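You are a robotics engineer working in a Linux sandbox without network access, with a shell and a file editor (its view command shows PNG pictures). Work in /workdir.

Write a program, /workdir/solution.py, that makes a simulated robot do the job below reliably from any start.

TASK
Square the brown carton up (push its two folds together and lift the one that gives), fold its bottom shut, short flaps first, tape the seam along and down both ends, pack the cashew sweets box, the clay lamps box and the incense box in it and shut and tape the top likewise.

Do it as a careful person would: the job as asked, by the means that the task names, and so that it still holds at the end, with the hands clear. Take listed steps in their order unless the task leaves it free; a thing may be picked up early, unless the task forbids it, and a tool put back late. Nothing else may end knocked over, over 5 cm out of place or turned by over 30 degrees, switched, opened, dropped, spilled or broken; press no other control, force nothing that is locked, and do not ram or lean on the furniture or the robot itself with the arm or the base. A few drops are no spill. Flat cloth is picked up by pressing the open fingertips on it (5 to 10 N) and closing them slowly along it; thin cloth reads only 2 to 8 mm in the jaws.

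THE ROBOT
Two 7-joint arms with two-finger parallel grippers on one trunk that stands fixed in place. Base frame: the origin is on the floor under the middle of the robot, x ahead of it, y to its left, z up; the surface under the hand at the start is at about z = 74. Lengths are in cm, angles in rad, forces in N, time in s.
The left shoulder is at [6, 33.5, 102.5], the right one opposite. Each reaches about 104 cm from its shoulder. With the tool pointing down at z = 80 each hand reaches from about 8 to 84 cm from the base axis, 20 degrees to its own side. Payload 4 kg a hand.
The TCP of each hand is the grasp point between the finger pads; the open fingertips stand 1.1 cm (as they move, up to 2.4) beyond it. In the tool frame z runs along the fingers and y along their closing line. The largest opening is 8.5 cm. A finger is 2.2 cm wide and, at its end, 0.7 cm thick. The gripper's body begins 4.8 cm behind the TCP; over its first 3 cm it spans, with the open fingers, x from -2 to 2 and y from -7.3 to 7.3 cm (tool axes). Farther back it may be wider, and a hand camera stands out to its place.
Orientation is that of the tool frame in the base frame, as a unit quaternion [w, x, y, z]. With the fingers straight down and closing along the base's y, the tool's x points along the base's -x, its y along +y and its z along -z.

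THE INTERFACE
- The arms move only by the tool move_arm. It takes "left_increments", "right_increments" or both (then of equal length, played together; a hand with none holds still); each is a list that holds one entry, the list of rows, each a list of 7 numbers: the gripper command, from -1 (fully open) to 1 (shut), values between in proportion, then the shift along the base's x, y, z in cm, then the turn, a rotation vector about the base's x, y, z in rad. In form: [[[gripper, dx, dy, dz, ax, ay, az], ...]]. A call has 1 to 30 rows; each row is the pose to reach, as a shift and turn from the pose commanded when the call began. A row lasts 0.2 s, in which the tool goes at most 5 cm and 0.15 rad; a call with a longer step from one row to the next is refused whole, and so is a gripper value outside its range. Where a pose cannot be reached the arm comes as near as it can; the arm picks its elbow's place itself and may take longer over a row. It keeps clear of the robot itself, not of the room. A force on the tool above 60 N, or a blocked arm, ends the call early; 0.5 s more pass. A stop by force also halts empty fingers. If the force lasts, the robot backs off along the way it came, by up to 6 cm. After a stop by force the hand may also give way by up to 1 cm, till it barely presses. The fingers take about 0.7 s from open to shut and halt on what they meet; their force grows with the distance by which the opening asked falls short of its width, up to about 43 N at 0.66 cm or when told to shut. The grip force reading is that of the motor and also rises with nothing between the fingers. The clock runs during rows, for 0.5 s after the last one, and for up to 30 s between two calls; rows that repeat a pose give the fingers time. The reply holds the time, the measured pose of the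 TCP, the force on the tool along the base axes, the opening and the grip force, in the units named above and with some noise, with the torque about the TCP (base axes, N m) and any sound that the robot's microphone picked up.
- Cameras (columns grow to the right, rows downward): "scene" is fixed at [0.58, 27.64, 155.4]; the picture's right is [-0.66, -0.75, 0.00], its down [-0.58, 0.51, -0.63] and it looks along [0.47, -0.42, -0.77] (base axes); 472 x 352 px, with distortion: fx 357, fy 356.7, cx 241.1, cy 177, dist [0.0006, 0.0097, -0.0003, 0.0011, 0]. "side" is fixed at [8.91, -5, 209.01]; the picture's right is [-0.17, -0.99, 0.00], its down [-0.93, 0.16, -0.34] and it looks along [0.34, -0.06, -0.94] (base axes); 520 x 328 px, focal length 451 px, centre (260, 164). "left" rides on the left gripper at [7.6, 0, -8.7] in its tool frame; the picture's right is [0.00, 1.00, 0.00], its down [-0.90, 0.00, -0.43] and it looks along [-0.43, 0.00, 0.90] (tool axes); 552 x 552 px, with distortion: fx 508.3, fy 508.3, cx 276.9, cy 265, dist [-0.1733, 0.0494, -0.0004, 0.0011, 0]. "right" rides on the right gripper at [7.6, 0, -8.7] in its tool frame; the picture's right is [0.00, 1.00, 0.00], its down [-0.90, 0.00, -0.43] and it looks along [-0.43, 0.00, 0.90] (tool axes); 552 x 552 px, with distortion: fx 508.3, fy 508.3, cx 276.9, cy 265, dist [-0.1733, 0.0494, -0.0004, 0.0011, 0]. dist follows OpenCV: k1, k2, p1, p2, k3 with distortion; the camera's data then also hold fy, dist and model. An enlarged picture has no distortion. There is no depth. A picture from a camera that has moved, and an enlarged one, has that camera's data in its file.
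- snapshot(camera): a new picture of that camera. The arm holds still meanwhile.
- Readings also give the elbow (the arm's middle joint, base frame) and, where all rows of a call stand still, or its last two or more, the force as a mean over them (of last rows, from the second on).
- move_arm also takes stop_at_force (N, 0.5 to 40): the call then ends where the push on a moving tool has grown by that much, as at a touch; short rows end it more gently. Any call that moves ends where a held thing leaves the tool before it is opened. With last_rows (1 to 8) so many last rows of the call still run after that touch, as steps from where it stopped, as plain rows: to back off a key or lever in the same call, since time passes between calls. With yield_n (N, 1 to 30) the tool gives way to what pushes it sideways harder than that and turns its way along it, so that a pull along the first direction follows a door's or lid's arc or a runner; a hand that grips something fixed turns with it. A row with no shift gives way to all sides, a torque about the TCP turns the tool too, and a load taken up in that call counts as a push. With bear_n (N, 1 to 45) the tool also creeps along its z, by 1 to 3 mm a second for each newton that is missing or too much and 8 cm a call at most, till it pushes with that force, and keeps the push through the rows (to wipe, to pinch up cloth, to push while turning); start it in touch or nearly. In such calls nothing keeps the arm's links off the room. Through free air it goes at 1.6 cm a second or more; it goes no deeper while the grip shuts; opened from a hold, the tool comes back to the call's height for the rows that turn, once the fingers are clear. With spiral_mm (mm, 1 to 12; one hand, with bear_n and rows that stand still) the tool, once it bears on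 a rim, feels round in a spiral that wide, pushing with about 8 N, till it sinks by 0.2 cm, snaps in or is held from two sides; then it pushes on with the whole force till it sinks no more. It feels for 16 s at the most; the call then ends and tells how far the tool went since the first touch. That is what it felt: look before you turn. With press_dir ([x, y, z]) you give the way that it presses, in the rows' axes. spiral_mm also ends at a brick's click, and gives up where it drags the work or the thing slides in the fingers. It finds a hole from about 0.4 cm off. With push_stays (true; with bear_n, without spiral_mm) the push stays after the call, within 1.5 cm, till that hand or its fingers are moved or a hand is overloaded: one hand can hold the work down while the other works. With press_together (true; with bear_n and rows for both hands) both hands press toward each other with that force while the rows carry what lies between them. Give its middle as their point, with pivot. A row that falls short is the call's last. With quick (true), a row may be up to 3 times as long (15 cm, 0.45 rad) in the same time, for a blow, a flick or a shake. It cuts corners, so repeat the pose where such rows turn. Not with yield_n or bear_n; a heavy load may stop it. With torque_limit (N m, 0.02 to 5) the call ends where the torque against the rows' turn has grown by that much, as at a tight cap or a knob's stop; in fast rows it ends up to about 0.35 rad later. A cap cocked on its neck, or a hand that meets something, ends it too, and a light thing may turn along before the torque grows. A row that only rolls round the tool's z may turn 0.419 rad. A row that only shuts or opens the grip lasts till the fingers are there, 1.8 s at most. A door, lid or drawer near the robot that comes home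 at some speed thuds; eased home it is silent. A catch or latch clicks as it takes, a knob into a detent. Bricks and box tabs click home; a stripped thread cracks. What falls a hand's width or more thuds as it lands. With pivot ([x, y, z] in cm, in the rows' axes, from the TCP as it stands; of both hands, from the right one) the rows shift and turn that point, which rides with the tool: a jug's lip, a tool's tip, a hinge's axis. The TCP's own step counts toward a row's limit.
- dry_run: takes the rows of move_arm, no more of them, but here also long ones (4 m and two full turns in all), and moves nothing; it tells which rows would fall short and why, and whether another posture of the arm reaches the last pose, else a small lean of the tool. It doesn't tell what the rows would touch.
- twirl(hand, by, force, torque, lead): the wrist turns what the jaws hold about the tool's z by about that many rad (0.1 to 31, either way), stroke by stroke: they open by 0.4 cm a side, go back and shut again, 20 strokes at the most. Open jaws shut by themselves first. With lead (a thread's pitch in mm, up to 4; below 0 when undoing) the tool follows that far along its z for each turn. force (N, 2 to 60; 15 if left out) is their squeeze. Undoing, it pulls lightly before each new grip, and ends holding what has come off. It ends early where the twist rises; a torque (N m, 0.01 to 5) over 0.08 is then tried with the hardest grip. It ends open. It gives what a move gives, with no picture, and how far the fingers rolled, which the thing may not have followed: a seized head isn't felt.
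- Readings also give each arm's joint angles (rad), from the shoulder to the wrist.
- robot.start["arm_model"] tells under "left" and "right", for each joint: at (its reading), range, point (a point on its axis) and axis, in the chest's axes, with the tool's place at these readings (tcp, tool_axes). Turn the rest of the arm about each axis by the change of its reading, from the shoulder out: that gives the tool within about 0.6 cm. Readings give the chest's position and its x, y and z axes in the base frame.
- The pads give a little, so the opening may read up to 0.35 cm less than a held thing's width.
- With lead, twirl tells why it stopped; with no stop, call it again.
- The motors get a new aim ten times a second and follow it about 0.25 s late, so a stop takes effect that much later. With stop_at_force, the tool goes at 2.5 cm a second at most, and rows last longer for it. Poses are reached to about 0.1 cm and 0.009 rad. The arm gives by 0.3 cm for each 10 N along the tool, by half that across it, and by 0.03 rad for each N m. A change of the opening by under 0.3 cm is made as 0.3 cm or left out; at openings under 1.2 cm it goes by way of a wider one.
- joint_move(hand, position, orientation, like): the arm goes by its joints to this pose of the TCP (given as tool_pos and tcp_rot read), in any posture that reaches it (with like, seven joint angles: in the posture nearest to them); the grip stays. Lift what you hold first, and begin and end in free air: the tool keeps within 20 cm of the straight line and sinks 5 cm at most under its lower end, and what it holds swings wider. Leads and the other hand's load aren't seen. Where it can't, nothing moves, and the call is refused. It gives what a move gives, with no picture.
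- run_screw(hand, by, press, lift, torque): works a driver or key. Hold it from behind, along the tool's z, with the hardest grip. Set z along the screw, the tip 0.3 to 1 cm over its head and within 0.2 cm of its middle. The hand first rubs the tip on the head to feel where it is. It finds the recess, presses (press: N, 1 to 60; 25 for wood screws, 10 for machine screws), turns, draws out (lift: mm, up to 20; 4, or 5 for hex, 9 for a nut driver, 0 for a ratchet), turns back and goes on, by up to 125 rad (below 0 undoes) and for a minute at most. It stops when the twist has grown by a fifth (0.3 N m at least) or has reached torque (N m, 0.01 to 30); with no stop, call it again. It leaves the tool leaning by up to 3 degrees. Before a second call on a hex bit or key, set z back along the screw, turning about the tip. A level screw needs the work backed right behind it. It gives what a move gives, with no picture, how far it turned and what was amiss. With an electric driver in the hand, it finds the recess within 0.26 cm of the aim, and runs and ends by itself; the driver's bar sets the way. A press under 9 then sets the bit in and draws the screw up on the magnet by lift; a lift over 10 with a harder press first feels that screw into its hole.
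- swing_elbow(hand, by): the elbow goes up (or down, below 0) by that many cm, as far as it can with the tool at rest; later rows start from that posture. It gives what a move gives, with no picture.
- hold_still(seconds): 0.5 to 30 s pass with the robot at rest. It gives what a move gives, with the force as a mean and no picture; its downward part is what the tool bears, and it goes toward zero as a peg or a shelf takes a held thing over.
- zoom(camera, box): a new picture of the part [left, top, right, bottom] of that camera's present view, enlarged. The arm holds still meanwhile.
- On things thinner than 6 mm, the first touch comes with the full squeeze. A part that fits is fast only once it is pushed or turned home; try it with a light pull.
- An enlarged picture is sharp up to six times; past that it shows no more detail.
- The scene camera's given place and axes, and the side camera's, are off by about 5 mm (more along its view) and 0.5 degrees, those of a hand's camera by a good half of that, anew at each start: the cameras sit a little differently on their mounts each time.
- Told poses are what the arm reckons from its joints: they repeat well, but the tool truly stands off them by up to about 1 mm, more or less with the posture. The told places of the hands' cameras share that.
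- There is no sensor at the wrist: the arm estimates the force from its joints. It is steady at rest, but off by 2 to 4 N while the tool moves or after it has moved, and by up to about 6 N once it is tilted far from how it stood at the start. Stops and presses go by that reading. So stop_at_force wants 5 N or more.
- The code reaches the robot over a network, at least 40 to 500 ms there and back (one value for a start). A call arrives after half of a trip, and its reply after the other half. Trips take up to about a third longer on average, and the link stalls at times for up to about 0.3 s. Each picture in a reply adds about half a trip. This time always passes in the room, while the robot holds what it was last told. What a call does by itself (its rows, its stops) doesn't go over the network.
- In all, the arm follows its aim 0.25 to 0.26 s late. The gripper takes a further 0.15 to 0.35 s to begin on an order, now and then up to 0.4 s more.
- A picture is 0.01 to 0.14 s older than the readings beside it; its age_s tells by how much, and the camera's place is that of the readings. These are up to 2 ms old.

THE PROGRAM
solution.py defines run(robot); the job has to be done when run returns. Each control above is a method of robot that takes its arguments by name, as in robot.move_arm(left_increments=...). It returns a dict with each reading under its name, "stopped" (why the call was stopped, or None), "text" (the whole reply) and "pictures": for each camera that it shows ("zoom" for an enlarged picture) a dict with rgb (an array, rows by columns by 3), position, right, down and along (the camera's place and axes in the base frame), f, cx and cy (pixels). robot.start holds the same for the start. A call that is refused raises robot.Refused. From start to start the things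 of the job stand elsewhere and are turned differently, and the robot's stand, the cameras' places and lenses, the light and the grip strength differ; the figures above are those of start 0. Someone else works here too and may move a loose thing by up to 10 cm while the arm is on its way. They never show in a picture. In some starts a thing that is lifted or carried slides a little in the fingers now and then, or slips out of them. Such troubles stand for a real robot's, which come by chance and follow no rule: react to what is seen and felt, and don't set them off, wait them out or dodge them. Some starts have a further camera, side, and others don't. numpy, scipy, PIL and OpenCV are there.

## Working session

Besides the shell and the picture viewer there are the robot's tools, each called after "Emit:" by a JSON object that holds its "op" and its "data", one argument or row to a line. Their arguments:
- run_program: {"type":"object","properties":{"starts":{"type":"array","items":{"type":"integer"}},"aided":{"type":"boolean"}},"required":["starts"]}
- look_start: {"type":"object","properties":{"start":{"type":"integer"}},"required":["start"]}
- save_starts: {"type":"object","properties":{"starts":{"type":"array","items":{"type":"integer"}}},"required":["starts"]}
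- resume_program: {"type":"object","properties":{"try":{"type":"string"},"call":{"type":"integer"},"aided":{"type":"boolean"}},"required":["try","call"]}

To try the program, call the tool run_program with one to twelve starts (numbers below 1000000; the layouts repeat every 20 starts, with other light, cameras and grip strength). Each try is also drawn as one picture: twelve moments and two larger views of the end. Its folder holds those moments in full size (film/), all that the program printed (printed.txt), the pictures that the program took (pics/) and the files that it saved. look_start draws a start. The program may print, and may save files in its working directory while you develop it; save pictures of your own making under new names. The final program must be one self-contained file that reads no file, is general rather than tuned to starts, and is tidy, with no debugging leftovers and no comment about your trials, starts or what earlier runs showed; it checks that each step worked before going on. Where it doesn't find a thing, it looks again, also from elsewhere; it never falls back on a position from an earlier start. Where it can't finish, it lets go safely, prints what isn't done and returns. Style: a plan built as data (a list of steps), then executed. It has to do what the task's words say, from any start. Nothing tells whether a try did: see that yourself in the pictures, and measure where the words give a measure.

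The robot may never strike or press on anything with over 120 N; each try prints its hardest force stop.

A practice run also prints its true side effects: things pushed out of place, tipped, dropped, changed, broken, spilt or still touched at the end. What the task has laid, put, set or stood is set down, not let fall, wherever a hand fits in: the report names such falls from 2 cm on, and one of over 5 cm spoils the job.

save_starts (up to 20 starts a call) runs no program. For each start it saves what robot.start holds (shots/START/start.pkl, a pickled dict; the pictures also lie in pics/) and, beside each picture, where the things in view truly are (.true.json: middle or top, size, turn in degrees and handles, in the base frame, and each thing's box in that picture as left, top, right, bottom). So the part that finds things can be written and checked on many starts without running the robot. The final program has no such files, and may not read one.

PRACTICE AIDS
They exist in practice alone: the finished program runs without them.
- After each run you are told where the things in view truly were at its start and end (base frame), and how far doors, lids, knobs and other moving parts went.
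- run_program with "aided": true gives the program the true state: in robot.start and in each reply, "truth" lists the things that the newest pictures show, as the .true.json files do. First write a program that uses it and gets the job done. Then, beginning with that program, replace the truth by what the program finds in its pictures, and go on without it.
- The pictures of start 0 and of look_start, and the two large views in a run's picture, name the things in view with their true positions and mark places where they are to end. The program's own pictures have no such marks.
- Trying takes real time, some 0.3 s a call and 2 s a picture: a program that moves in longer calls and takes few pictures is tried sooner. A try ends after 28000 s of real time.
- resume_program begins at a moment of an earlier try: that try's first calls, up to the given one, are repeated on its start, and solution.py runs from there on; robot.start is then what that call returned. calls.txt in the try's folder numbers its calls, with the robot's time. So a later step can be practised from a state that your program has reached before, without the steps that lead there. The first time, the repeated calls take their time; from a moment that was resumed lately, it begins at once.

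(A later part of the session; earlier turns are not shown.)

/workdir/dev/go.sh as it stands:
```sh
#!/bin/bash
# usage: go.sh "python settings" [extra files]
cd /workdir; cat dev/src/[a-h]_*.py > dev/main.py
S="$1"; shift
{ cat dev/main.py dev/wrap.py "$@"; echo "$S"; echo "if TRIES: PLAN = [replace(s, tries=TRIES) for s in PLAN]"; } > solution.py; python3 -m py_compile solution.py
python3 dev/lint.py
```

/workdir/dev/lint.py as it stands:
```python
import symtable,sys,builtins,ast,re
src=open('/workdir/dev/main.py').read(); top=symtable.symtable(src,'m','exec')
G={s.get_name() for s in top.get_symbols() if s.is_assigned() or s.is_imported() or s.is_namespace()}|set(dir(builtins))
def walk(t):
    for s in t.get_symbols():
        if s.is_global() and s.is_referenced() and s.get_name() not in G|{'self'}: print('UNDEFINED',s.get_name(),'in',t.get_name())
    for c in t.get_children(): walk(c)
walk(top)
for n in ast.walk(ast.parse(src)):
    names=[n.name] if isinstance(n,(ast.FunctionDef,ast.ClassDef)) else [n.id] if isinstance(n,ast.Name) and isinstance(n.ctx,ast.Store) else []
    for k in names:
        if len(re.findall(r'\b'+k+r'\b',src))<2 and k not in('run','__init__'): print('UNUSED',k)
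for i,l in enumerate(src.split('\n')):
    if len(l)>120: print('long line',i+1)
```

```bash
cd /workdir && dev/go.sh ""; cp dev/main.py solution.py; cp dev/main.py dev/final_v5.py; rm -rf dev/src_v5; cp -r dev/src dev/src_v5; wc -l solution.py; awk 'length>120' solution.py | wc -l; grep -nE "open\(|pickle|truth|import os|import sys|LOG|start [0-9]|trial|debug" solution.py; python3 -m pyflakes solution.py 2>&1 | head; cat dev/src/h_plan.py
```

```text
1979 solution.py
0
1132:    trial = copy(job)
1135:            trial.boxes = {**job.boxes, other: replace(box, place=place)}
1136:            if free_place(trial, names[0]):
python3.13: No module named pyflakes
# ---------------------------------------------------------------- the plan

@dataclass(frozen=True)
class Step:
    name: str
    act: Callable
    worked: Callable
    tries: int = 3
    back: int = 0    # how many steps to go back when the tries are used up
    retreat: Callable = back_off


def shutting(end, posture):
    return [
        Step(f"fold the {end} flaps, short ones first", fold_flaps, flaps_are_folded, retreat=let_go),
        Step(f"turn the {end} seam to the tape gun", partial(swivel, to_tape=True), is_ready_to_tape, retreat=let_go),
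        Step(f"take the tape gun for the {end}", take_gun, gun_is_ready, tries=5),
        Step(f"tape the {end} seam", tape_seam, seam_is_taped, tries=1, back=1, retreat=withdraw_gun),
        Step(f"put the tape gun back after the {end}", return_gun, gun_is_back, tries=5),
        Step(f"turn the taped {end} straight", partial(swivel, to_tape=False),
             partial(rests, state=(posture, CLOSED)), retreat=let_go),
        Step(f"check the ends of the {end} tape", see_tape_ends, ends_are_taped, tries=1, back=5),
    ]


def tumbling(name, posture, way):
    return Step(name, partial(tumble, posture=posture, way=way), partial(rests, state=(posture, UNFOLDED)),
                retreat=let_go)


def packing(name, slot):
    return Step(f"pack the {name}", partial(pack, name=name, slot=slot), partial(is_packed, name=name), tries=5)


MOST_SETBACKS = 2
PLAN = [
    Step("find the things", survey, lambda job: job.tape_site is not None),
    Step("clear the work site", clear_site, site_is_clear, tries=6),
    Step("lay the flat carton straight", lay_straight, lies_straight, tries=4),
    Step("square the carton up", square_up, partial(leans_less_than, angle=FLAT_LEAN), tries=1, back=1, retreat=let_go),
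    Step("make it stay square", square_again, partial(leans_less_than, angle=SQUARE_LEAN), retreat=let_go),
    tumbling("stand it bottom up", BOTTOM_UP, 1),
    *shutting("bottom", BOTTOM_UP),
    tumbling("lay it on its side", ON_ITS_SIDE, -1),
    tumbling("stand it upright", UPRIGHT, -1),
    packing("cashew sweets box", -4.2),
    Step("slide it aside", partial(slide_aside, name="cashew sweets box"), partial(is_aside, name="cashew sweets box")),
    packing("clay lamps box", 4.6),
    packing("incense box", -1.8),
    *shutting("top", UPRIGHT),
]


def attempt(job, step, action):
    """Run an action; gives its result and whether it went without trouble."""
    try:
        return action(job), True
    except (Trouble, job.robot.Refused) as trouble:
        print(f"{step.name}: {trouble}")
        return False, False


def carry_out(job, step):
    for _ in range(step.tries):
        if not attempt(job, step, step.act)[1]:
            attempt(job, step, step.retreat)
        if attempt(job, step, step.worked)[0]:
            return True
    return False


def give_up(job, steps):
    if job.arms.holding["right"]:
        attempt(job, steps[0], return_gun)
    attempt(job, steps[0], back_off)
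    print("Not done: " + "; ".join(step.name for step in steps))


def run(robot):
    job, number, setbacks = Job(robot), 0, Counter()
    while number < len(PLAN):
        step = PLAN[number]
        if carry_out(job, step):
            number += 1
        elif step.back and setbacks[number] < MOST_SETBACKS:
            print(f"{step.name}: it has not worked, so it is done again")
            setbacks[number] += 1
            number -= step.back
        else:
            give_up(job, PLAN[number:])
            return
    print("The carton is packed and taped.")
```

Emit:
{"op": "run_program", "data": {
  "starts": [164,165,166,167,168,169,170,171,172,173,174,175]
}}

```text
start 164: the program ran to its end; ended at 729 s after 354 calls; force stops 0; side effects: none; picture: runs/108_start164/film.png
truly, at the start (base frame, cm): brown carton middle [46.4, -15.9, 74.2], turned -7.0 degrees; cashew sweets box middle [39.9, 23.5, 75.7], turned -108.0 degrees; brown carton inside top [45.8, -20.3, 82.8], turned -7.0 degrees; clay lamps box middle [51.5, 13.5, 75.9], turned 64.0 degrees; incense box middle [71.3, 14.9, 75.2], turned -1.0 degrees; brown carton left bottom flap middle [41.8, -24.4, 74.9], turned to 0.0 degrees (shut 90.0, open 0.0); brown carton front bottom flap middle [45.2, -25.2, 74.2], turned to 0.0 degrees (shut 90.0, open 0.0); brown carton left wall middle [42.9, -15.5, 74.9], turned to 2.0 degrees (shut 90.0, open 0.0); brown carton back bottom flap middle [62.1, -27.3, 75.2], turned to 0.0 degrees (shut 90.0, open 0.0); brown carton back wall middle [63.2, -18.0, 75.2], turned to 178.0 degrees (shut 90.0, open 0.0); brown carton left top flap middle [44.0, -6.5, 74.9], turned to 0.0 degrees (shut 90.0, open 0.0); brown carton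 right bottom flap middle [65.6, -27.3, 74.5], turned to -0.0 degrees (shut 90.0, open 0.0); brown carton front top flap middle [47.5, -6.6, 74.2], turned to 0.0 degrees (shut 90.0, open 0.0); red tape gun middle [53.9, -55.6, 76.9], turned 10.0 degrees; brown carton back top flap middle [64.4, -8.6, 75.2], turned to 0.0 degrees (shut 90.0, open 0.0)
truly, at the end (base frame, cm): brown carton middle [54.9, -10.6, 79.2], turned -92.0 degrees; cashew sweets box middle [46.0, -18.9, 76.4], turned -2.0 degrees; brown carton inside top [46.2, -10.3, 74.8], turned -92.0 degrees; clay lamps box middle [46.5, -5.4, 76.6], turned -3.0 degrees; incense box middle [46.2, -11.9, 75.7], turned -2.0 degrees; brown carton right top flap middle [45.9, -18.3, 83.9], turned to 89.9 degrees (shut 90.0, open 0.0); brown carton left top flap middle [46.5, -2.6, 83.9], turned to 89.9 degrees (shut 90.0, open 0.0); brown carton right wall middle [45.8, -22.6, 79.2], turned to 89.3 degrees (shut 90.0, open 0.0); brown carton left wall middle [46.6, 1.7, 79.2], turned to 89.3 degrees (shut 90.0, open 0.0); brown carton back top flap middle [41.8, -10.4, 84.3], turned to 90.2 degrees (shut 90.0, open 0.0); brown carton front top flap middle [50.6, -10.5, 84.3], turned to 90.2 degrees (shut 90.0, open 0.0); brown carton left bottom flap middle [46.5, -2.6, 74.5], turned to 89.7 degrees (shut 90.0, open 0.0); red tape gun middle [51.7, -56.2, 76.9], turned -3.0 degrees; brown carton back wall middle [37.5, -10.2, 79.2], turned to 90.7 degrees (shut 90.0, open 0.0); brown carton back bottom flap middle [41.8, -10.4, 74.2], turned to 90.0 degrees (shut 90.0, open 0.0); brown carton front bottom flap middle [50.6, -10.5, 74.2], turned to 90.0 degrees (shut 90.0, open 0.0)
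truly, parts that move: brown carton left bottom flap turns from 90 (shut) to 0 (open) degrees: 0 at the start, 0 to 94.7 on the way, 89.7 at the end; brown carton front bottom flap turns from 90 (shut) to 0 (open) degrees: 0 at the start, -3 to 90.3 on the way, 90 at the end; brown carton left wall turns from 90 (shut) to 0 (open) degrees: 2 at the start, 2 to 134.5 on the way, 89.3 at the end; brown carton back bottom flap turns from 90 (shut) to 0 (open) degrees: 0 at the start, -1.5 to 90.3 on the way, 90 at the end; brown carton back wall turns from 90 (shut) to 0 (open) degrees: 178 at the start, 45.5 to 178 on the way, 90.7 at the end; brown carton left top flap turns from 90 (shut) to 0 (open) degrees: 0 at the start, 0 to 90 on the way, 89.9 at the end; brown carton right bottom flap turns from 90 (shut) to 0 (open) degrees: -0 at the start, -0.1 to 98.7 on the way, 89.7 at the end; brown carton front top flap turns from 90 (shut) to 0 (open) degrees: 0 at the start, -0.7 to 90.3 on the way, 90.2 at the end
put the tape gun back after the bottom: the tape gun slipped out of the fingers
The carton is packed and taped.

start 165: the program ran to its end; ended at 753 s after 351 calls; force stops 0; side effects: none; picture: runs/108_start165/film.png
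truly, at the start (base frame, cm): brown carton middle [40.8, -17.3, 74.2], turned -109.0 degrees; cashew sweets box middle [27.4, 13.7, 75.7], turned -60.0 degrees; brown carton inside top [36.6, -15.9, 82.8], turned -109.0 degrees; clay lamps box middle [37.4, 5.0, 75.9], turned -89.0 degrees; incense box middle [47.5, 12.6, 75.2], turned -105.0 degrees; brown carton back top flap middle [44.1, -36.5, 75.2], turned to 0.0 degrees (shut 90.0, open 0.0); brown carton back wall middle [35.2, -33.4, 75.2], turned to 178.0 degrees (shut 90.0, open 0.0); brown carton front top flap middle [49.7, -20.4, 74.2], turned to 0.0 degrees (shut 90.0, open 0.0); brown carton left top flap middle [50.4, -17.0, 74.9], turned to 0.0 degrees (shut 90.0, open 0.0); carton leaflet middle [69.5, -20.3, 87.3], turned -107.0 degrees; brown carton left wall middle [42.0, -14.0, 74.9], turned to 2.0 degrees (shut 90.0, open 0.0); brown carton back bottom flap middle [26.3, -30.3, 75.2], turned to 0.0 degrees (shut 90.0, open 0.0); brown carton front bottom flap middle [31.9, -14.3, 74.2], turned to 0.0 degrees (shut 90.0, open 0.0); brown carton left bottom flap middle [33.5, -11.1, 74.9], turned to 0.0 degrees (shut 90.0, open 0.0); red tape gun middle [38.9, -60.6, 76.9], turned 10.0 degrees
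truly, at the end (base frame, cm): brown carton middle [46.7, -11.1, 79.2], turned -93.0 degrees; cashew sweets box middle [37.4, -19.1, 76.4], turned -2.0 degrees; brown carton inside top [38.0, -10.7, 74.8], turned -93.0 degrees; clay lamps box middle [38.2, -5.7, 76.6], turned -3.0 degrees; incense box middle [38.1, -12.2, 75.7], turned -2.0 degrees; brown carton right top flap middle [37.8, -18.3, 83.9], turned to 89.9 degrees (shut 90.0, open 0.0); brown carton left top flap middle [38.2, -2.6, 83.9], turned to 89.9 degrees (shut 90.0, open 0.0); brown carton right wall middle [37.5, -22.7, 79.2], turned to 91.6 degrees (shut 90.0, open 0.0); brown carton left wall middle [38.6, 1.7, 79.2], turned to 91.6 degrees (shut 90.0, open 0.0); brown carton back top flap middle [33.7, -10.0, 84.3], turned to 90.2 degrees (shut 90.0, open 0.0); brown carton front top flap middle [42.4, -10.9, 84.3], turned to 90.2 degrees (shut 90.0, open 0.0); brown carton left bottom flap middle [38.2, -2.6, 74.5], turned to 89.7 degrees (shut 90.0, open 0.0); red tape gun middle [39.0, -60.7, 76.9], turned 11.0 degrees; brown carton back wall middle [29.4, -9.8, 79.2], turned to 88.4 degrees (shut 90.0, open 0.0); brown carton back bottom flap middle [33.7, -10.0, 74.2], turned to 90.0 degrees (shut 90.0, open 0.0); brown carton front bottom flap middle [42.4, -10.9, 74.2], turned to 90.0 degrees (shut 90.0, open 0.0)
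truly, parts that move: brown carton back top flap turns from 90 (shut) to 0 (open) degrees: 0 at the start, -1.7 to 90.3 on the way, 90.2 at the end; brown carton back wall turns from 90 (shut) to 0 (open) degrees: 178 at the start, 45.5 to 178 on the way, 88.4 at the end; brown carton front top flap turns from 90 (shut) to 0 (open) degrees: 0 at the start, -0.7 to 90.3 on the way, 90.2 at the end; brown carton left top flap turns from 90 (shut) to 0 (open) degrees: 0 at the start, 0 to 95 on the way, 89.9 at the end; brown carton left wall turns from 90 (shut) to 0 (open) degrees: 2 at the start, 2 to 134.5 on the way, 91.6 at the end; brown carton back bottom flap turns from 90 (shut) to 0 (open) degrees: 0 at the start, -1.4 to 90.3 on the way, 90 at the end; brown carton front bottom flap turns from 90 (shut) to 0 (open) degrees: 0 at the start, -0.5 to 90.3 on the way, 90 at the end; brown carton left bottom flap turns from 90 (shut) to 0 (open) degrees: 0 at the start, 0 to 90 on the way, 89.7 at the end
The carton is packed and taped.

start 166: the program ran to its end; ended at 705 s after 355 calls; force stops 0; side effects: none; picture: runs/108_start166/film.png
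truly, at the start (base frame, cm): brown carton middle [42.8, -15.0, 74.2], turned -64.0 degrees; cashew sweets box middle [35.2, 16.2, 75.7], turned 87.0 degrees; brown carton inside top [38.8, -16.9, 82.8], turned -64.0 degrees; clay lamps box middle [44.3, 9.7, 75.9], turned -92.0 degrees; incense box middle [57.4, 11.8, 75.2], turned 20.0 degrees; brown carton back wall middle [50.1, -30.3, 75.2], turned to 178.0 degrees (shut 90.0, open 0.0); brown carton back bottom flap middle [41.7, -34.3, 75.2], turned to 0.0 degrees (shut 90.0, open 0.0); brown carton back top flap middle [58.6, -26.2, 75.2], turned to 0.0 degrees (shut 90.0, open 0.0); brown carton front bottom flap middle [34.3, -19.0, 74.2], turned to 0.0 degrees (shut 90.0, open 0.0); brown carton left wall middle [41.3, -11.8, 74.9], turned to 2.0 degrees (shut 90.0, open 0.0); brown carton left bottom flap middle [33.2, -15.7, 74.9], turned to 0.0 degrees (shut 90.0, open 0.0); brown carton front top flap middle [51.3, -10.9, 74.2], turned to 0.0 degrees (shut 90.0, open 0.0); brown carton left top flap middle [49.4, -7.9, 74.9], turned to 0.0 degrees (shut 90.0, open 0.0); red tape gun middle [43.9, -60.6, 76.9], turned 10.0 degrees; carton leaflet middle [81.6, -24.7, 87.3], turned -87.0 degrees
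truly, at the end (base frame, cm): brown carton middle [52.0, -10.4, 79.2], turned -92.0 degrees; cashew sweets box middle [43.0, -18.8, 76.4], turned 178.0 degrees; brown carton inside top [43.3, -10.0, 74.8], turned -92.0 degrees; clay lamps box middle [43.5, -5.4, 76.6], turned -3.0 degrees; incense box middle [43.3, -11.9, 75.7], turned -2.0 degrees; brown carton right top flap middle [43.0, -18.0, 83.9], turned to 90.0 degrees (shut 90.0, open 0.0); brown carton left top flap middle [43.7, -2.2, 83.9], turned to 90.0 degrees (shut 90.0, open 0.0); brown carton right wall middle [42.8, -22.3, 79.2], turned to 89.6 degrees (shut 90.0, open 0.0); brown carton left wall middle [43.8, 2.1, 79.2], turned to 89.6 degrees (shut 90.0, open 0.0); brown carton back top flap middle [39.0, -10.0, 84.3], turned to 90.2 degrees (shut 90.0, open 0.0); brown carton front top flap middle [47.7, -10.2, 84.3], turned to 90.2 degrees (shut 90.0, open 0.0); brown carton left bottom flap middle [43.7, -2.2, 74.5], turned to 89.7 degrees (shut 90.0, open 0.0); red tape gun middle [43.9, -60.4, 76.9], turned 11.0 degrees; brown carton back wall middle [34.7, -9.8, 79.2], turned to 90.4 degrees (shut 90.0, open 0.0); brown carton back bottom flap middle [39.0, -10.0, 74.2], turned to 90.0 degrees (shut 90.0, open 0.0); brown carton front bottom flap middle [47.7, -10.2, 74.2], turned to 90.0 degrees (shut 90.0, open 0.0)
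truly, parts that move: brown carton back wall turns from 90 (shut) to 0 (open) degrees: 178 at the start, 45.7 to 178 on the way, 90.4 at the end; brown carton back bottom flap turns from 90 (shut) to 0 (open) degrees: 0 at the start, -1.4 to 90.3 on the way, 90 at the end; brown carton back top flap turns from 90 (shut) to 0 (open) degrees: 0 at the start, -0.2 to 90.3 on the way, 90.2 at the end; brown carton front bottom flap turns from 90 (shut) to 0 (open) degrees: 0 at the start, -3.5 to 90.3 on the way, 90 at the end; brown carton left wall turns from 90 (shut) to 0 (open) degrees: 2 at the start, 2 to 134.3 on the way, 89.6 at the end; brown carton left bottom flap turns from 90 (shut) to 0 (open) degrees: 0 at the start, 0 to 95 on the way, 89.7 at the end; brown carton front top flap turns from 90 (shut) to 0 (open) degrees: 0 at the start, -1 to 90.3 on the way, 90.2 at the end; brown carton left top flap turns from 90 (shut) to 0 (open) degrees: 0 at the start, 0 to 90 on the way, 90 at the end
clear the work site: the cashew sweets box is not between the fingers
The carton is packed and taped.

start 167: the program ran to its end; ended at 915 s after 369 calls; force stops 0; side effects: none; picture: runs/108_start167/film.png
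truly, at the start (base frame, cm): brown carton middle [43.9, -15.3, 74.2], turned -85.0 degrees; cashew sweets box middle [32.3, 13.5, 75.7], turned -102.0 degrees; brown carton inside top [39.4, -15.6, 82.8], turned -85.0 degrees; clay lamps box middle [43.6, 14.7, 75.9], turned -98.0 degrees; incense box middle [58.7, 16.4, 75.2], turned -18.0 degrees; brown carton left wall middle [43.6, -11.8, 74.9], turned to 2.0 degrees (shut 90.0, open 0.0); brown carton left bottom flap middle [34.6, -12.5, 74.9], turned to 0.0 degrees (shut 90.0, open 0.0); brown carton front bottom flap middle [34.5, -16.1, 74.2], turned to 0.0 degrees (shut 90.0, open 0.0); brown carton back wall middle [45.3, -32.2, 75.2], turned to 178.0 degrees (shut 90.0, open 0.0); brown carton back bottom flap middle [36.0, -33.0, 75.2], turned to 0.0 degrees (shut 90.0, open 0.0); brown carton left top flap middle [52.6, -11.0, 74.9], turned to 0.0 degrees (shut 90.0, open 0.0); brown carton front top flap middle [53.2, -14.5, 74.2], turned to 0.0 degrees (shut 90.0, open 0.0); brown carton back top flap middle [54.7, -31.4, 75.2], turned to 0.0 degrees (shut 90.0, open 0.0); brown carton right wall middle [45.6, -35.7, 74.5], turned to 2.0 degrees (shut 90.0, open 0.0); brown carton right bottom flap middle [36.7, -36.5, 74.5], turned to -0.0 degrees (shut 90.0, open 0.0); brown carton right top flap middle [54.6, -34.9, 74.5], turned to -0.0 degrees (shut 90.0, open 0.0)
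truly, at the end (base frame, cm): brown carton middle [52.0, -10.8, 79.2], turned -93.0 degrees; cashew sweets box middle [42.7, -18.8, 76.4], turned -2.0 degrees; brown carton inside top [43.3, -10.4, 74.8], turned -93.0 degrees; clay lamps box middle [43.5, -5.3, 76.6], turned -2.0 degrees; incense box middle [43.1, -11.9, 75.7], turned -2.0 degrees; brown carton right top flap middle [43.1, -18.0, 83.9], turned to 90.0 degrees (shut 90.0, open 0.0); brown carton left top flap middle [43.5, -2.3, 83.9], turned to 90.0 degrees (shut 90.0, open 0.0); brown carton right wall middle [42.8, -22.3, 79.2], turned to 92.0 degrees (shut 90.0, open 0.0); brown carton left wall middle [43.9, 2.0, 79.2], turned to 92.0 degrees (shut 90.0, open 0.0); red tape gun middle [44.3, -55.5, 76.9], turned 12.0 degrees; brown carton back top flap middle [39.0, -9.6, 84.3], turned to 90.2 degrees (shut 90.0, open 0.0); brown carton front top flap middle [47.7, -10.6, 84.3], turned to 90.2 degrees (shut 90.0, open 0.0); brown carton left bottom flap middle [43.5, -2.3, 74.5], turned to 89.7 degrees (shut 90.0, open 0.0); brown carton back wall middle [34.7, -9.4, 79.2], turned to 88.0 degrees (shut 90.0, open 0.0); brown carton back bottom flap middle [39.0, -9.6, 74.2], turned to 90.0 degrees (shut 90.0, open 0.0); brown carton front bottom flap middle [47.7, -10.6, 74.2], turned to 90.0 degrees (shut 90.0, open 0.0)
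truly, parts that move: brown carton left wall turns from 90 (shut) to 0 (open) degrees: 2 at the start, 2 to 134.4 on the way, 92 at the end; brown carton left bottom flap turns from 90 (shut) to 0 (open) degrees: 0 at the start, 0 to 94.3 on the way, 89.7 at the end; brown carton front bottom flap turns from 90 (shut) to 0 (open) degrees: 0 at the start, -3.4 to 90.3 on the way, 90 at the end; brown carton back wall turns from 90 (shut) to 0 (open) degrees: 178 at the start, 45.6 to 178 on the way, 88 at the end; brown carton back bottom flap turns from 90 (shut) to 0 (open) degrees: 0 at the start, -1.5 to 90.3 on the way, 90 at the end; brown carton left top flap turns from 90 (shut) to 0 (open) degrees: 0 at the start, 0 to 90 on the way, 90 at the end; brown carton front top flap turns from 90 (shut) to 0 (open) degrees: 0 at the start, -1.2 to 90.3 on the way, 90.2 at the end; brown carton back top flap turns from 90 (shut) to 0 (open) degrees: 0 at the start, -1.1 to 90.3 on the way, 90.2 at the end
clear the work site: the clay lamps box slipped out of the fingers
pack the clay lamps box: the clay lamps box does not go down into the carton
The carton is packed and taped.

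start 168: the program ran to its end; ended at 737 s after 344 calls; force stops 0; side effects: none; picture: runs/108_start168/film.png
truly, at the start (base frame, cm): brown carton middle [57.7, -19.6, 74.2], turned -78.0 degrees; cashew sweets box middle [45.3, 2.2, 75.7], turned -39.0 degrees; brown carton inside top [53.3, -20.6, 82.8], turned -78.0 degrees; clay lamps box middle [48.7, 17.5, 75.9], turned 151.0 degrees; incense box middle [67.1, 9.6, 75.2], turned -179.0 degrees; brown carton left bottom flap middle [48.1, -18.2, 74.9], turned to 0.0 degrees (shut 90.0, open 0.0); brown carton front bottom flap middle [48.5, -21.7, 74.2], turned to 0.0 degrees (shut 90.0, open 0.0); brown carton left wall middle [56.9, -16.2, 74.9], turned to 2.0 degrees (shut 90.0, open 0.0); brown carton back bottom flap middle [52.2, -38.3, 75.2], turned to 0.0 degrees (shut 90.0, open 0.0); brown carton back wall middle [61.3, -36.2, 75.2], turned to 178.0 degrees (shut 90.0, open 0.0); brown carton right bottom flap middle [53.3, -41.6, 74.5], turned to -0.0 degrees (shut 90.0, open 0.0); brown carton left top flap middle [65.7, -14.3, 74.9], turned to 0.0 degrees (shut 90.0, open 0.0); brown carton front top flap middle [66.8, -17.6, 74.2], turned to 0.0 degrees (shut 90.0, open 0.0); brown carton right wall middle [62.1, -39.7, 74.5], turned to 2.0 degrees (shut 90.0, open 0.0); brown carton back top flap middle [70.5, -34.2, 75.2], turned to 0.0 degrees (shut 90.0, open 0.0); brown carton right top flap middle [70.9, -37.7, 74.5], turned to -0.0 degrees (shut 90.0, open 0.0)
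truly, at the end (base frame, cm): brown carton middle [59.9, -10.6, 79.2], turned -92.0 degrees; cashew sweets box middle [50.8, -18.7, 76.4], turned -2.0 degrees; brown carton inside top [51.2, -10.3, 74.8], turned -92.0 degrees; clay lamps box middle [51.3, -5.3, 76.6], turned 178.0 degrees; incense box middle [51.0, -11.8, 75.8], turned 179.0 degrees; brown carton left top flap middle [51.3, -2.1, 83.9], turned to 90.0 degrees (shut 90.0, open 0.0); brown carton right top flap middle [51.1, -17.9, 83.9], turned to 90.0 degrees (shut 90.0, open 0.0); brown carton left wall middle [51.6, 2.2, 79.2], turned to 91.9 degrees (shut 90.0, open 0.0); brown carton right wall middle [50.8, -22.2, 79.2], turned to 91.9 degrees (shut 90.0, open 0.0); brown carton back top flap middle [46.9, -9.6, 84.3], turned to 90.2 degrees (shut 90.0, open 0.0); brown carton front top flap middle [55.6, -10.4, 84.3], turned to 90.2 degrees (shut 90.0, open 0.0); brown carton left bottom flap middle [51.3, -2.1, 74.5], turned to 89.7 degrees (shut 90.0, open 0.0); brown carton back wall middle [42.5, -9.4, 79.2], turned to 88.1 degrees (shut 90.0, open 0.0); red tape gun middle [59.2, -60.5, 76.9], turned 11.0 degrees; brown carton back bottom flap middle [46.9, -9.6, 74.2], turned to 90.0 degrees (shut 90.0, open 0.0); brown carton front bottom flap middle [55.6, -10.4, 74.2], turned to 90.0 degrees (shut 90.0, open 0.0)
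truly, parts that move: brown carton left bottom flap turns from 90 (shut) to 0 (open) degrees: 0 at the start, 0 to 90 on the way, 89.7 at the end; brown carton front bottom flap turns from 90 (shut) to 0 (open) degrees: 0 at the start, 0 to 90.3 on the way, 90 at the end; brown carton left wall turns from 90 (shut) to 0 (open) degrees: 2 at the start, 2 to 134.9 on the way, 91.9 at the end; brown carton back bottom flap turns from 90 (shut) to 0 (open) degrees: 0 at the start, -1.4 to 90.3 on the way, 90 at the end; brown carton back wall turns from 90 (shut) to 0 (open) degrees: 178 at the start, 45.1 to 178 on the way, 88.1 at the end; brown carton right bottom flap turns from 90 (shut) to 0 (open) degrees: -0 at the start, -0 to 97.9 on the way, 89.7 at the end; brown carton left top flap turns from 90 (shut) to 0 (open) degrees: 0 at the start, 0 to 90 on the way, 90 at the end; brown carton front top flap turns from 90 (shut) to 0 (open) degrees: 0 at the start, -1.6 to 90.3 on the way, 90.2 at the end
The carton is packed and taped.

start 169: the program ran to its end; ended at 800 s after 378 calls; force stops 0; side effects: none; picture: runs/108_start169/film.png
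truly, at the start (base frame, cm): brown carton middle [50.0, -20.4, 74.2], turned -89.0 degrees; cashew sweets box middle [36.0, 3.8, 75.7], turned -113.0 degrees; brown carton inside top [45.5, -20.5, 82.8], turned -89.0 degrees; clay lamps box middle [48.5, 19.9, 75.9], turned 72.0 degrees; incense box middle [60.7, 13.7, 75.2], turned 125.0 degrees; brown carton back wall middle [50.2, -37.4, 75.2], turned to 178.0 degrees (shut 90.0, open 0.0); brown carton back bottom flap middle [40.8, -37.5, 75.2], turned to 0.0 degrees (shut 90.0, open 0.0); brown carton front bottom flap middle [40.6, -20.6, 74.2], turned to 0.0 degrees (shut 90.0, open 0.0); brown carton left wall middle [49.9, -16.9, 74.9], turned to 2.0 degrees (shut 90.0, open 0.0); brown carton left bottom flap middle [40.9, -17.0, 74.9], turned to 0.0 degrees (shut 90.0, open 0.0); brown carton back top flap middle [59.5, -37.3, 75.2], turned to 0.0 degrees (shut 90.0, open 0.0); brown carton front top flap middle [59.3, -20.3, 74.2], turned to 0.0 degrees (shut 90.0, open 0.0); brown carton left top flap middle [58.9, -16.8, 74.9], turned to 0.0 degrees (shut 90.0, open 0.0); red tape gun middle [48.9, -60.6, 76.9], turned 10.0 degrees
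truly, at the end (base frame, cm): brown carton middle [53.8, -10.2, 79.2], turned -91.0 degrees; cashew sweets box middle [44.7, -18.6, 76.4], turned 178.0 degrees; brown carton inside top [45.1, -10.0, 74.8], turned -91.0 degrees; clay lamps box middle [45.2, -5.2, 76.6], turned 177.0 degrees; incense box middle [45.0, -11.7, 75.7], turned 179.0 degrees; brown carton right top flap middle [44.9, -17.9, 83.9], turned to 90.0 degrees (shut 90.0, open 0.0); brown carton left top flap middle [45.3, -2.2, 83.9], turned to 90.0 degrees (shut 90.0, open 0.0); brown carton right wall middle [44.8, -22.2, 79.2], turned to 89.4 degrees (shut 90.0, open 0.0); brown carton left wall middle [45.4, 2.1, 79.2], turned to 89.4 degrees (shut 90.0, open 0.0); brown carton back top flap middle [40.7, -10.0, 84.3], turned to 90.2 degrees (shut 90.0, open 0.0); brown carton front top flap middle [49.5, -10.1, 84.3], turned to 90.2 degrees (shut 90.0, open 0.0); brown carton left bottom flap middle [45.3, -2.2, 74.5], turned to 89.7 degrees (shut 90.0, open 0.0); brown carton back wall middle [36.4, -9.9, 79.2], turned to 90.6 degrees (shut 90.0, open 0.0); red tape gun middle [49.0, -60.5, 76.9], turned 10.0 degrees; brown carton back bottom flap middle [40.7, -10.0, 74.2], turned to 90.0 degrees (shut 90.0, open 0.0); brown carton front bottom flap middle [49.5, -10.1, 74.2], turned to 90.0 degrees (shut 90.0, open 0.0)
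truly, parts that move: brown carton back wall turns from 90 (shut) to 0 (open) degrees: 178 at the start, 45 to 178 on the way, 90.6 at the end; brown carton back bottom flap turns from 90 (shut) to 0 (open) degrees: 0 at the start, -1.4 to 90.3 on the way, 90 at the end; brown carton front bottom flap turns from 90 (shut) to 0 (open) degrees: 0 at the start, 0 to 90.3 on the way, 90 at the end; brown carton left wall turns from 90 (shut) to 0 (open) degrees: 2 at the start, 2 to 135 on the way, 89.4 at the end; brown carton left bottom flap turns from 90 (shut) to 0 (open) degrees: 0 at the start, 0 to 90 on the way, 89.7 at the end; brown carton back top flap turns from 90 (shut) to 0 (open) degrees: 0 at the start, 0 to 90.3 on the way, 90.2 at the end; brown carton front top flap turns from 90 (shut) to 0 (open) degrees: 0 at the start, -0.5 to 90.3 on the way, 90.2 at the end; brown carton left top flap turns from 90 (shut) to 0 (open) degrees: 0 at the start, 0 to 90 on the way, 90 at the end
tape the bottom seam: the tape gun slipped out of the fingers
The carton is packed and taped.

start 170: the program ran to its end; ended at 820 s after 381 calls; force stops 0; side effects: none; picture: runs/108_start170/film.png
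truly, at the start (base frame, cm): brown carton middle [58.1, -21.9, 74.2], turned -85.0 degrees; cashew sweets box middle [45.3, 12.6, 75.7], turned 93.0 degrees; brown carton inside top [53.6, -22.2, 82.8], turned -85.0 degrees; clay lamps box middle [55.1, 4.0, 75.9], turned -104.0 degrees; incense box middle [70.8, 8.2, 75.2], turned 45.0 degrees; brown carton back bottom flap middle [50.1, -39.6, 75.2], turned to 0.0 degrees (shut 90.0, open 0.0); brown carton front bottom flap middle [48.7, -22.6, 74.2], turned to 0.0 degrees (shut 90.0, open 0.0); brown carton right bottom flap middle [50.7, -43.0, 74.5], turned to -0.0 degrees (shut 90.0, open 0.0); brown carton left bottom flap middle [48.8, -19.1, 74.9], turned to 0.0 degrees (shut 90.0, open 0.0); brown carton back wall middle [59.4, -38.8, 75.2], turned to 178.0 degrees (shut 90.0, open 0.0); brown carton right wall middle [59.7, -42.3, 74.5], turned to 2.0 degrees (shut 90.0, open 0.0); brown carton left wall middle [57.8, -18.4, 74.9], turned to 2.0 degrees (shut 90.0, open 0.0); brown carton back top flap middle [68.8, -38.1, 75.2], turned to 0.0 degrees (shut 90.0, open 0.0); brown carton right top flap middle [68.7, -41.6, 74.5], turned to -0.0 degrees (shut 90.0, open 0.0); brown carton front top flap middle [67.4, -21.1, 74.2], turned to 0.0 degrees (shut 90.0, open 0.0); brown carton left top flap middle [66.8, -17.7, 74.9], turned to 0.0 degrees (shut 90.0, open 0.0)
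truly, at the end (base frame, cm): brown carton middle [54.9, -10.4, 79.2], turned -92.0 degrees; cashew sweets box middle [45.9, -18.8, 76.4], turned 178.0 degrees; brown carton inside top [46.2, -10.0, 74.8], turned -92.0 degrees; clay lamps box middle [46.3, -5.3, 76.6], turned -3.0 degrees; incense box middle [46.2, -11.8, 75.7], turned -2.0 degrees; brown carton right top flap middle [45.9, -18.0, 83.9], turned to 89.9 degrees (shut 90.0, open 0.0); brown carton left top flap middle [46.5, -2.2, 83.9], turned to 89.9 degrees (shut 90.0, open 0.0); brown carton right wall middle [45.7, -22.3, 79.2], turned to 89.6 degrees (shut 90.0, open 0.0); brown carton left wall middle [46.7, 2.1, 79.2], turned to 89.6 degrees (shut 90.0, open 0.0); brown carton back top flap middle [41.8, -10.0, 84.3], turned to 90.2 degrees (shut 90.0, open 0.0); brown carton front top flap middle [50.6, -10.2, 84.3], turned to 90.2 degrees (shut 90.0, open 0.0); brown carton right bottom flap middle [45.9, -18.0, 74.5], turned to 89.7 degrees (shut 90.0, open 0.0); brown carton left bottom flap middle [46.5, -2.2, 74.5], turned to 89.7 degrees (shut 90.0, open 0.0); brown carton back wall middle [37.5, -9.8, 79.2], turned to 90.4 degrees (shut 90.0, open 0.0); red tape gun middle [54.2, -60.3, 76.9], turned 11.0 degrees; brown carton back bottom flap middle [41.8, -10.0, 74.2], turned to 90.0 degrees (shut 90.0, open 0.0)
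truly, parts that move: brown carton back bottom flap turns from 90 (shut) to 0 (open) degrees: 0 at the start, -1.4 to 90.3 on the way, 90 at the end; brown carton front bottom flap turns from 90 (shut) to 0 (open) degrees: 0 at the start, -0.7 to 90.3 on the way, 90 at the end; brown carton right bottom flap turns from 90 (shut) to 0 (open) degrees: -0 at the start, -0 to 97.8 on the way, 89.7 at the end; brown carton left bottom flap turns from 90 (shut) to 0 (open) degrees: 0 at the start, 0 to 90 on the way, 89.7 at the end; brown carton back wall turns from 90 (shut) to 0 (open) degrees: 178 at the start, 45.9 to 178 on the way, 90.4 at the end; brown carton right wall turns from 90 (shut) to 0 (open) degrees: 2 at the start, 2 to 134.1 on the way, 89.6 at the end; brown carton left wall turns from 90 (shut) to 0 (open) degrees: 2 at the start, 2 to 134.1 on the way, 89.6 at the end; brown carton back top flap turns from 90 (shut) to 0 (open) degrees: 0 at the start, 0 to 90.3 on the way, 90.2 at the end
put the tape gun back after the bottom: the tape gun slipped out of the fingers
The carton is packed and taped.

start 171: the program ran to its end; ended at 766 s after 347 calls; force stops 0; side effects: none; picture: runs/108_start171/film.png
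truly, at the start (base frame, cm): brown carton middle [41.5, -21.5, 74.2], turned -90.0 degrees; cashew sweets box middle [34.1, 9.2, 75.7], turned -104.0 degrees; brown carton inside top [37.0, -21.5, 82.8], turned -90.0 degrees; clay lamps box middle [41.2, -5.3, 75.9], turned 8.0 degrees; incense box middle [50.1, 12.5, 75.2], turned 137.0 degrees; brown carton back wall middle [41.5, -38.5, 75.2], turned to 178.0 degrees (shut 90.0, open 0.0); brown carton back top flap middle [50.9, -38.5, 75.2], turned to 0.0 degrees (shut 90.0, open 0.0); brown carton back bottom flap middle [32.1, -38.5, 75.2], turned to 0.0 degrees (shut 90.0, open 0.0); red tape gun middle [43.9, -65.6, 76.9], turned 10.0 degrees; brown carton front top flap middle [50.9, -21.5, 74.2], turned to 0.0 degrees (shut 90.0, open 0.0); brown carton left top flap middle [50.5, -18.0, 74.9], turned to 0.0 degrees (shut 90.0, open 0.0); brown carton left wall middle [41.5, -18.0, 74.9], turned to 2.0 degrees (shut 90.0, open 0.0); brown carton front bottom flap middle [32.1, -21.5, 74.2], turned to 0.0 degrees (shut 90.0, open 0.0); brown carton left bottom flap middle [32.5, -18.0, 74.9], turned to 0.0 degrees (shut 90.0, open 0.0); carton leaflet middle [80.9, -30.0, 87.3], turned -90.0 degrees
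truly, at the end (base frame, cm): brown carton middle [51.7, -10.7, 79.2], turned -92.0 degrees; cashew sweets box middle [42.6, -18.9, 76.4], turned -2.0 degrees; brown carton inside top [43.1, -10.4, 74.8], turned -92.0 degrees; clay lamps box middle [43.2, -5.5, 76.6], turned -2.0 degrees; incense box middle [42.9, -12.0, 75.8], turned 178.0 degrees; brown carton right top flap middle [42.9, -18.0, 83.9], turned to 89.9 degrees (shut 90.0, open 0.0); brown carton left top flap middle [43.3, -2.2, 83.9], turned to 89.9 degrees (shut 90.0, open 0.0); brown carton right wall middle [42.5, -22.3, 79.2], turned to 91.7 degrees (shut 90.0, open 0.0); brown carton left wall middle [43.6, 2.1, 79.2], turned to 91.7 degrees (shut 90.0, open 0.0); brown carton back top flap middle [38.7, -9.7, 84.3], turned to 90.2 degrees (shut 90.0, open 0.0); brown carton front top flap middle [47.4, -10.5, 84.3], turned to 90.2 degrees (shut 90.0, open 0.0); brown carton left bottom flap middle [43.3, -2.2, 74.5], turned to 89.7 degrees (shut 90.0, open 0.0); brown carton back wall middle [34.4, -9.5, 79.2], turned to 88.3 degrees (shut 90.0, open 0.0); brown carton front bottom flap middle [47.4, -10.5, 74.2], turned to 90.0 degrees (shut 90.0, open 0.0); brown carton back bottom flap middle [38.7, -9.7, 74.2], turned to 90.0 degrees (shut 90.0, open 0.0); red tape gun middle [44.1, -65.6, 76.9], turned 10.0 degrees
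truly, parts that move: brown carton back wall turns from 90 (shut) to 0 (open) degrees: 178 at the start, 45.8 to 178 on the way, 88.3 at the end; brown carton back top flap turns from 90 (shut) to 0 (open) degrees: 0 at the start, -0.3 to 90.3 on the way, 90.2 at the end; brown carton back bottom flap turns from 90 (shut) to 0 (open) degrees: 0 at the start, -1.5 to 90.3 on the way, 90 at the end; brown carton front top flap turns from 90 (shut) to 0 (open) degrees: 0 at the start, -1.1 to 90.3 on the way, 90.2 at the end; brown carton left top flap turns from 90 (shut) to 0 (open) degrees: 0 at the start, 0 to 90 on the way, 89.9 at the end; brown carton left wall turns from 90 (shut) to 0 (open) degrees: 2 at the start, 2 to 134.2 on the way, 91.7 at the end; brown carton front bottom flap turns from 90 (shut) to 0 (open) degrees: 0 at the start, -2.8 to 90.3 on the way, 90 at the end; brown carton left bottom flap turns from 90 (shut) to 0 (open) degrees: 0 at the start, 0 to 95.7 on the way, 89.7 at the end
The carton is packed and taped.

start 172: the program ran to its end; ended at 724 s after 339 calls; force stops 0; side effects: none; picture: runs/108_start172/film.png
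truly, at the start (base frame, cm): brown carton middle [44.8, -1.4, 74.2], turned -71.0 degrees; cashew sweets box middle [50.5, 36.5, 75.7], turned 152.0 degrees; brown carton inside top [40.6, -2.8, 82.8], turned -71.0 degrees; clay lamps box middle [44.7, 22.1, 75.9], turned 115.0 degrees; incense box middle [64.7, 21.0, 75.2], turned -79.0 degrees; brown carton left bottom flap middle [35.2, -1.0, 74.9], turned to 0.0 degrees (shut 90.0, open 0.0); brown carton front bottom flap middle [36.0, -4.4, 74.2], turned to 0.0 degrees (shut 90.0, open 0.0); brown carton left wall middle [43.7, 1.9, 74.9], turned to 2.0 degrees (shut 90.0, open 0.0); brown carton back bottom flap middle [41.5, -20.5, 75.2], turned to 0.0 degrees (shut 90.0, open 0.0); brown carton back wall middle [50.4, -17.5, 75.2], turned to 178.0 degrees (shut 90.0, open 0.0); brown carton left top flap middle [52.2, 4.9, 74.9], turned to 0.0 degrees (shut 90.0, open 0.0); brown carton front top flap middle [53.7, 1.7, 74.2], turned to 0.0 degrees (shut 90.0, open 0.0); brown carton back top flap middle [59.2, -14.4, 75.2], turned to 0.0 degrees (shut 90.0, open 0.0)
truly, at the end (base frame, cm): brown carton middle [53.7, -2.7, 79.2], turned -92.0 degrees; cashew sweets box middle [44.6, -11.1, 76.4], turned 178.0 degrees; brown carton inside top [45.0, -2.3, 74.8], turned -92.0 degrees; clay lamps box middle [45.1, 2.4, 76.6], turned 176.0 degrees; incense box middle [45.0, -4.1, 75.7], turned -2.0 degrees; brown carton right top flap middle [44.7, -10.2, 83.9], turned to 89.9 degrees (shut 90.0, open 0.0); brown carton left top flap middle [45.4, 5.5, 83.9], turned to 89.9 degrees (shut 90.0, open 0.0); brown carton right wall middle [44.5, -14.6, 79.2], turned to 89.6 degrees (shut 90.0, open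 0.0); brown carton left wall middle [45.5, 9.8, 79.2], turned to 89.6 degrees (shut 90.0, open 0.0); red tape gun middle [48.8, -45.4, 76.9], turned 10.0 degrees; brown carton back top flap middle [40.7, -2.3, 84.3], turned to 90.2 degrees (shut 90.0, open 0.0); brown carton front top flap middle [49.4, -2.5, 84.3], turned to 90.2 degrees (shut 90.0, open 0.0); brown carton left bottom flap middle [45.4, 5.5, 74.5], turned to 89.7 degrees (shut 90.0, open 0.0); brown carton back wall middle [36.3, -2.1, 79.2], turned to 90.4 degrees (shut 90.0, open 0.0); brown carton back bottom flap middle [40.7, -2.3, 74.2], turned to 90.0 degrees (shut 90.0, open 0.0); brown carton front bottom flap middle [49.4, -2.5, 74.2], turned to 90.0 degrees (shut 90.0, open 0.0)
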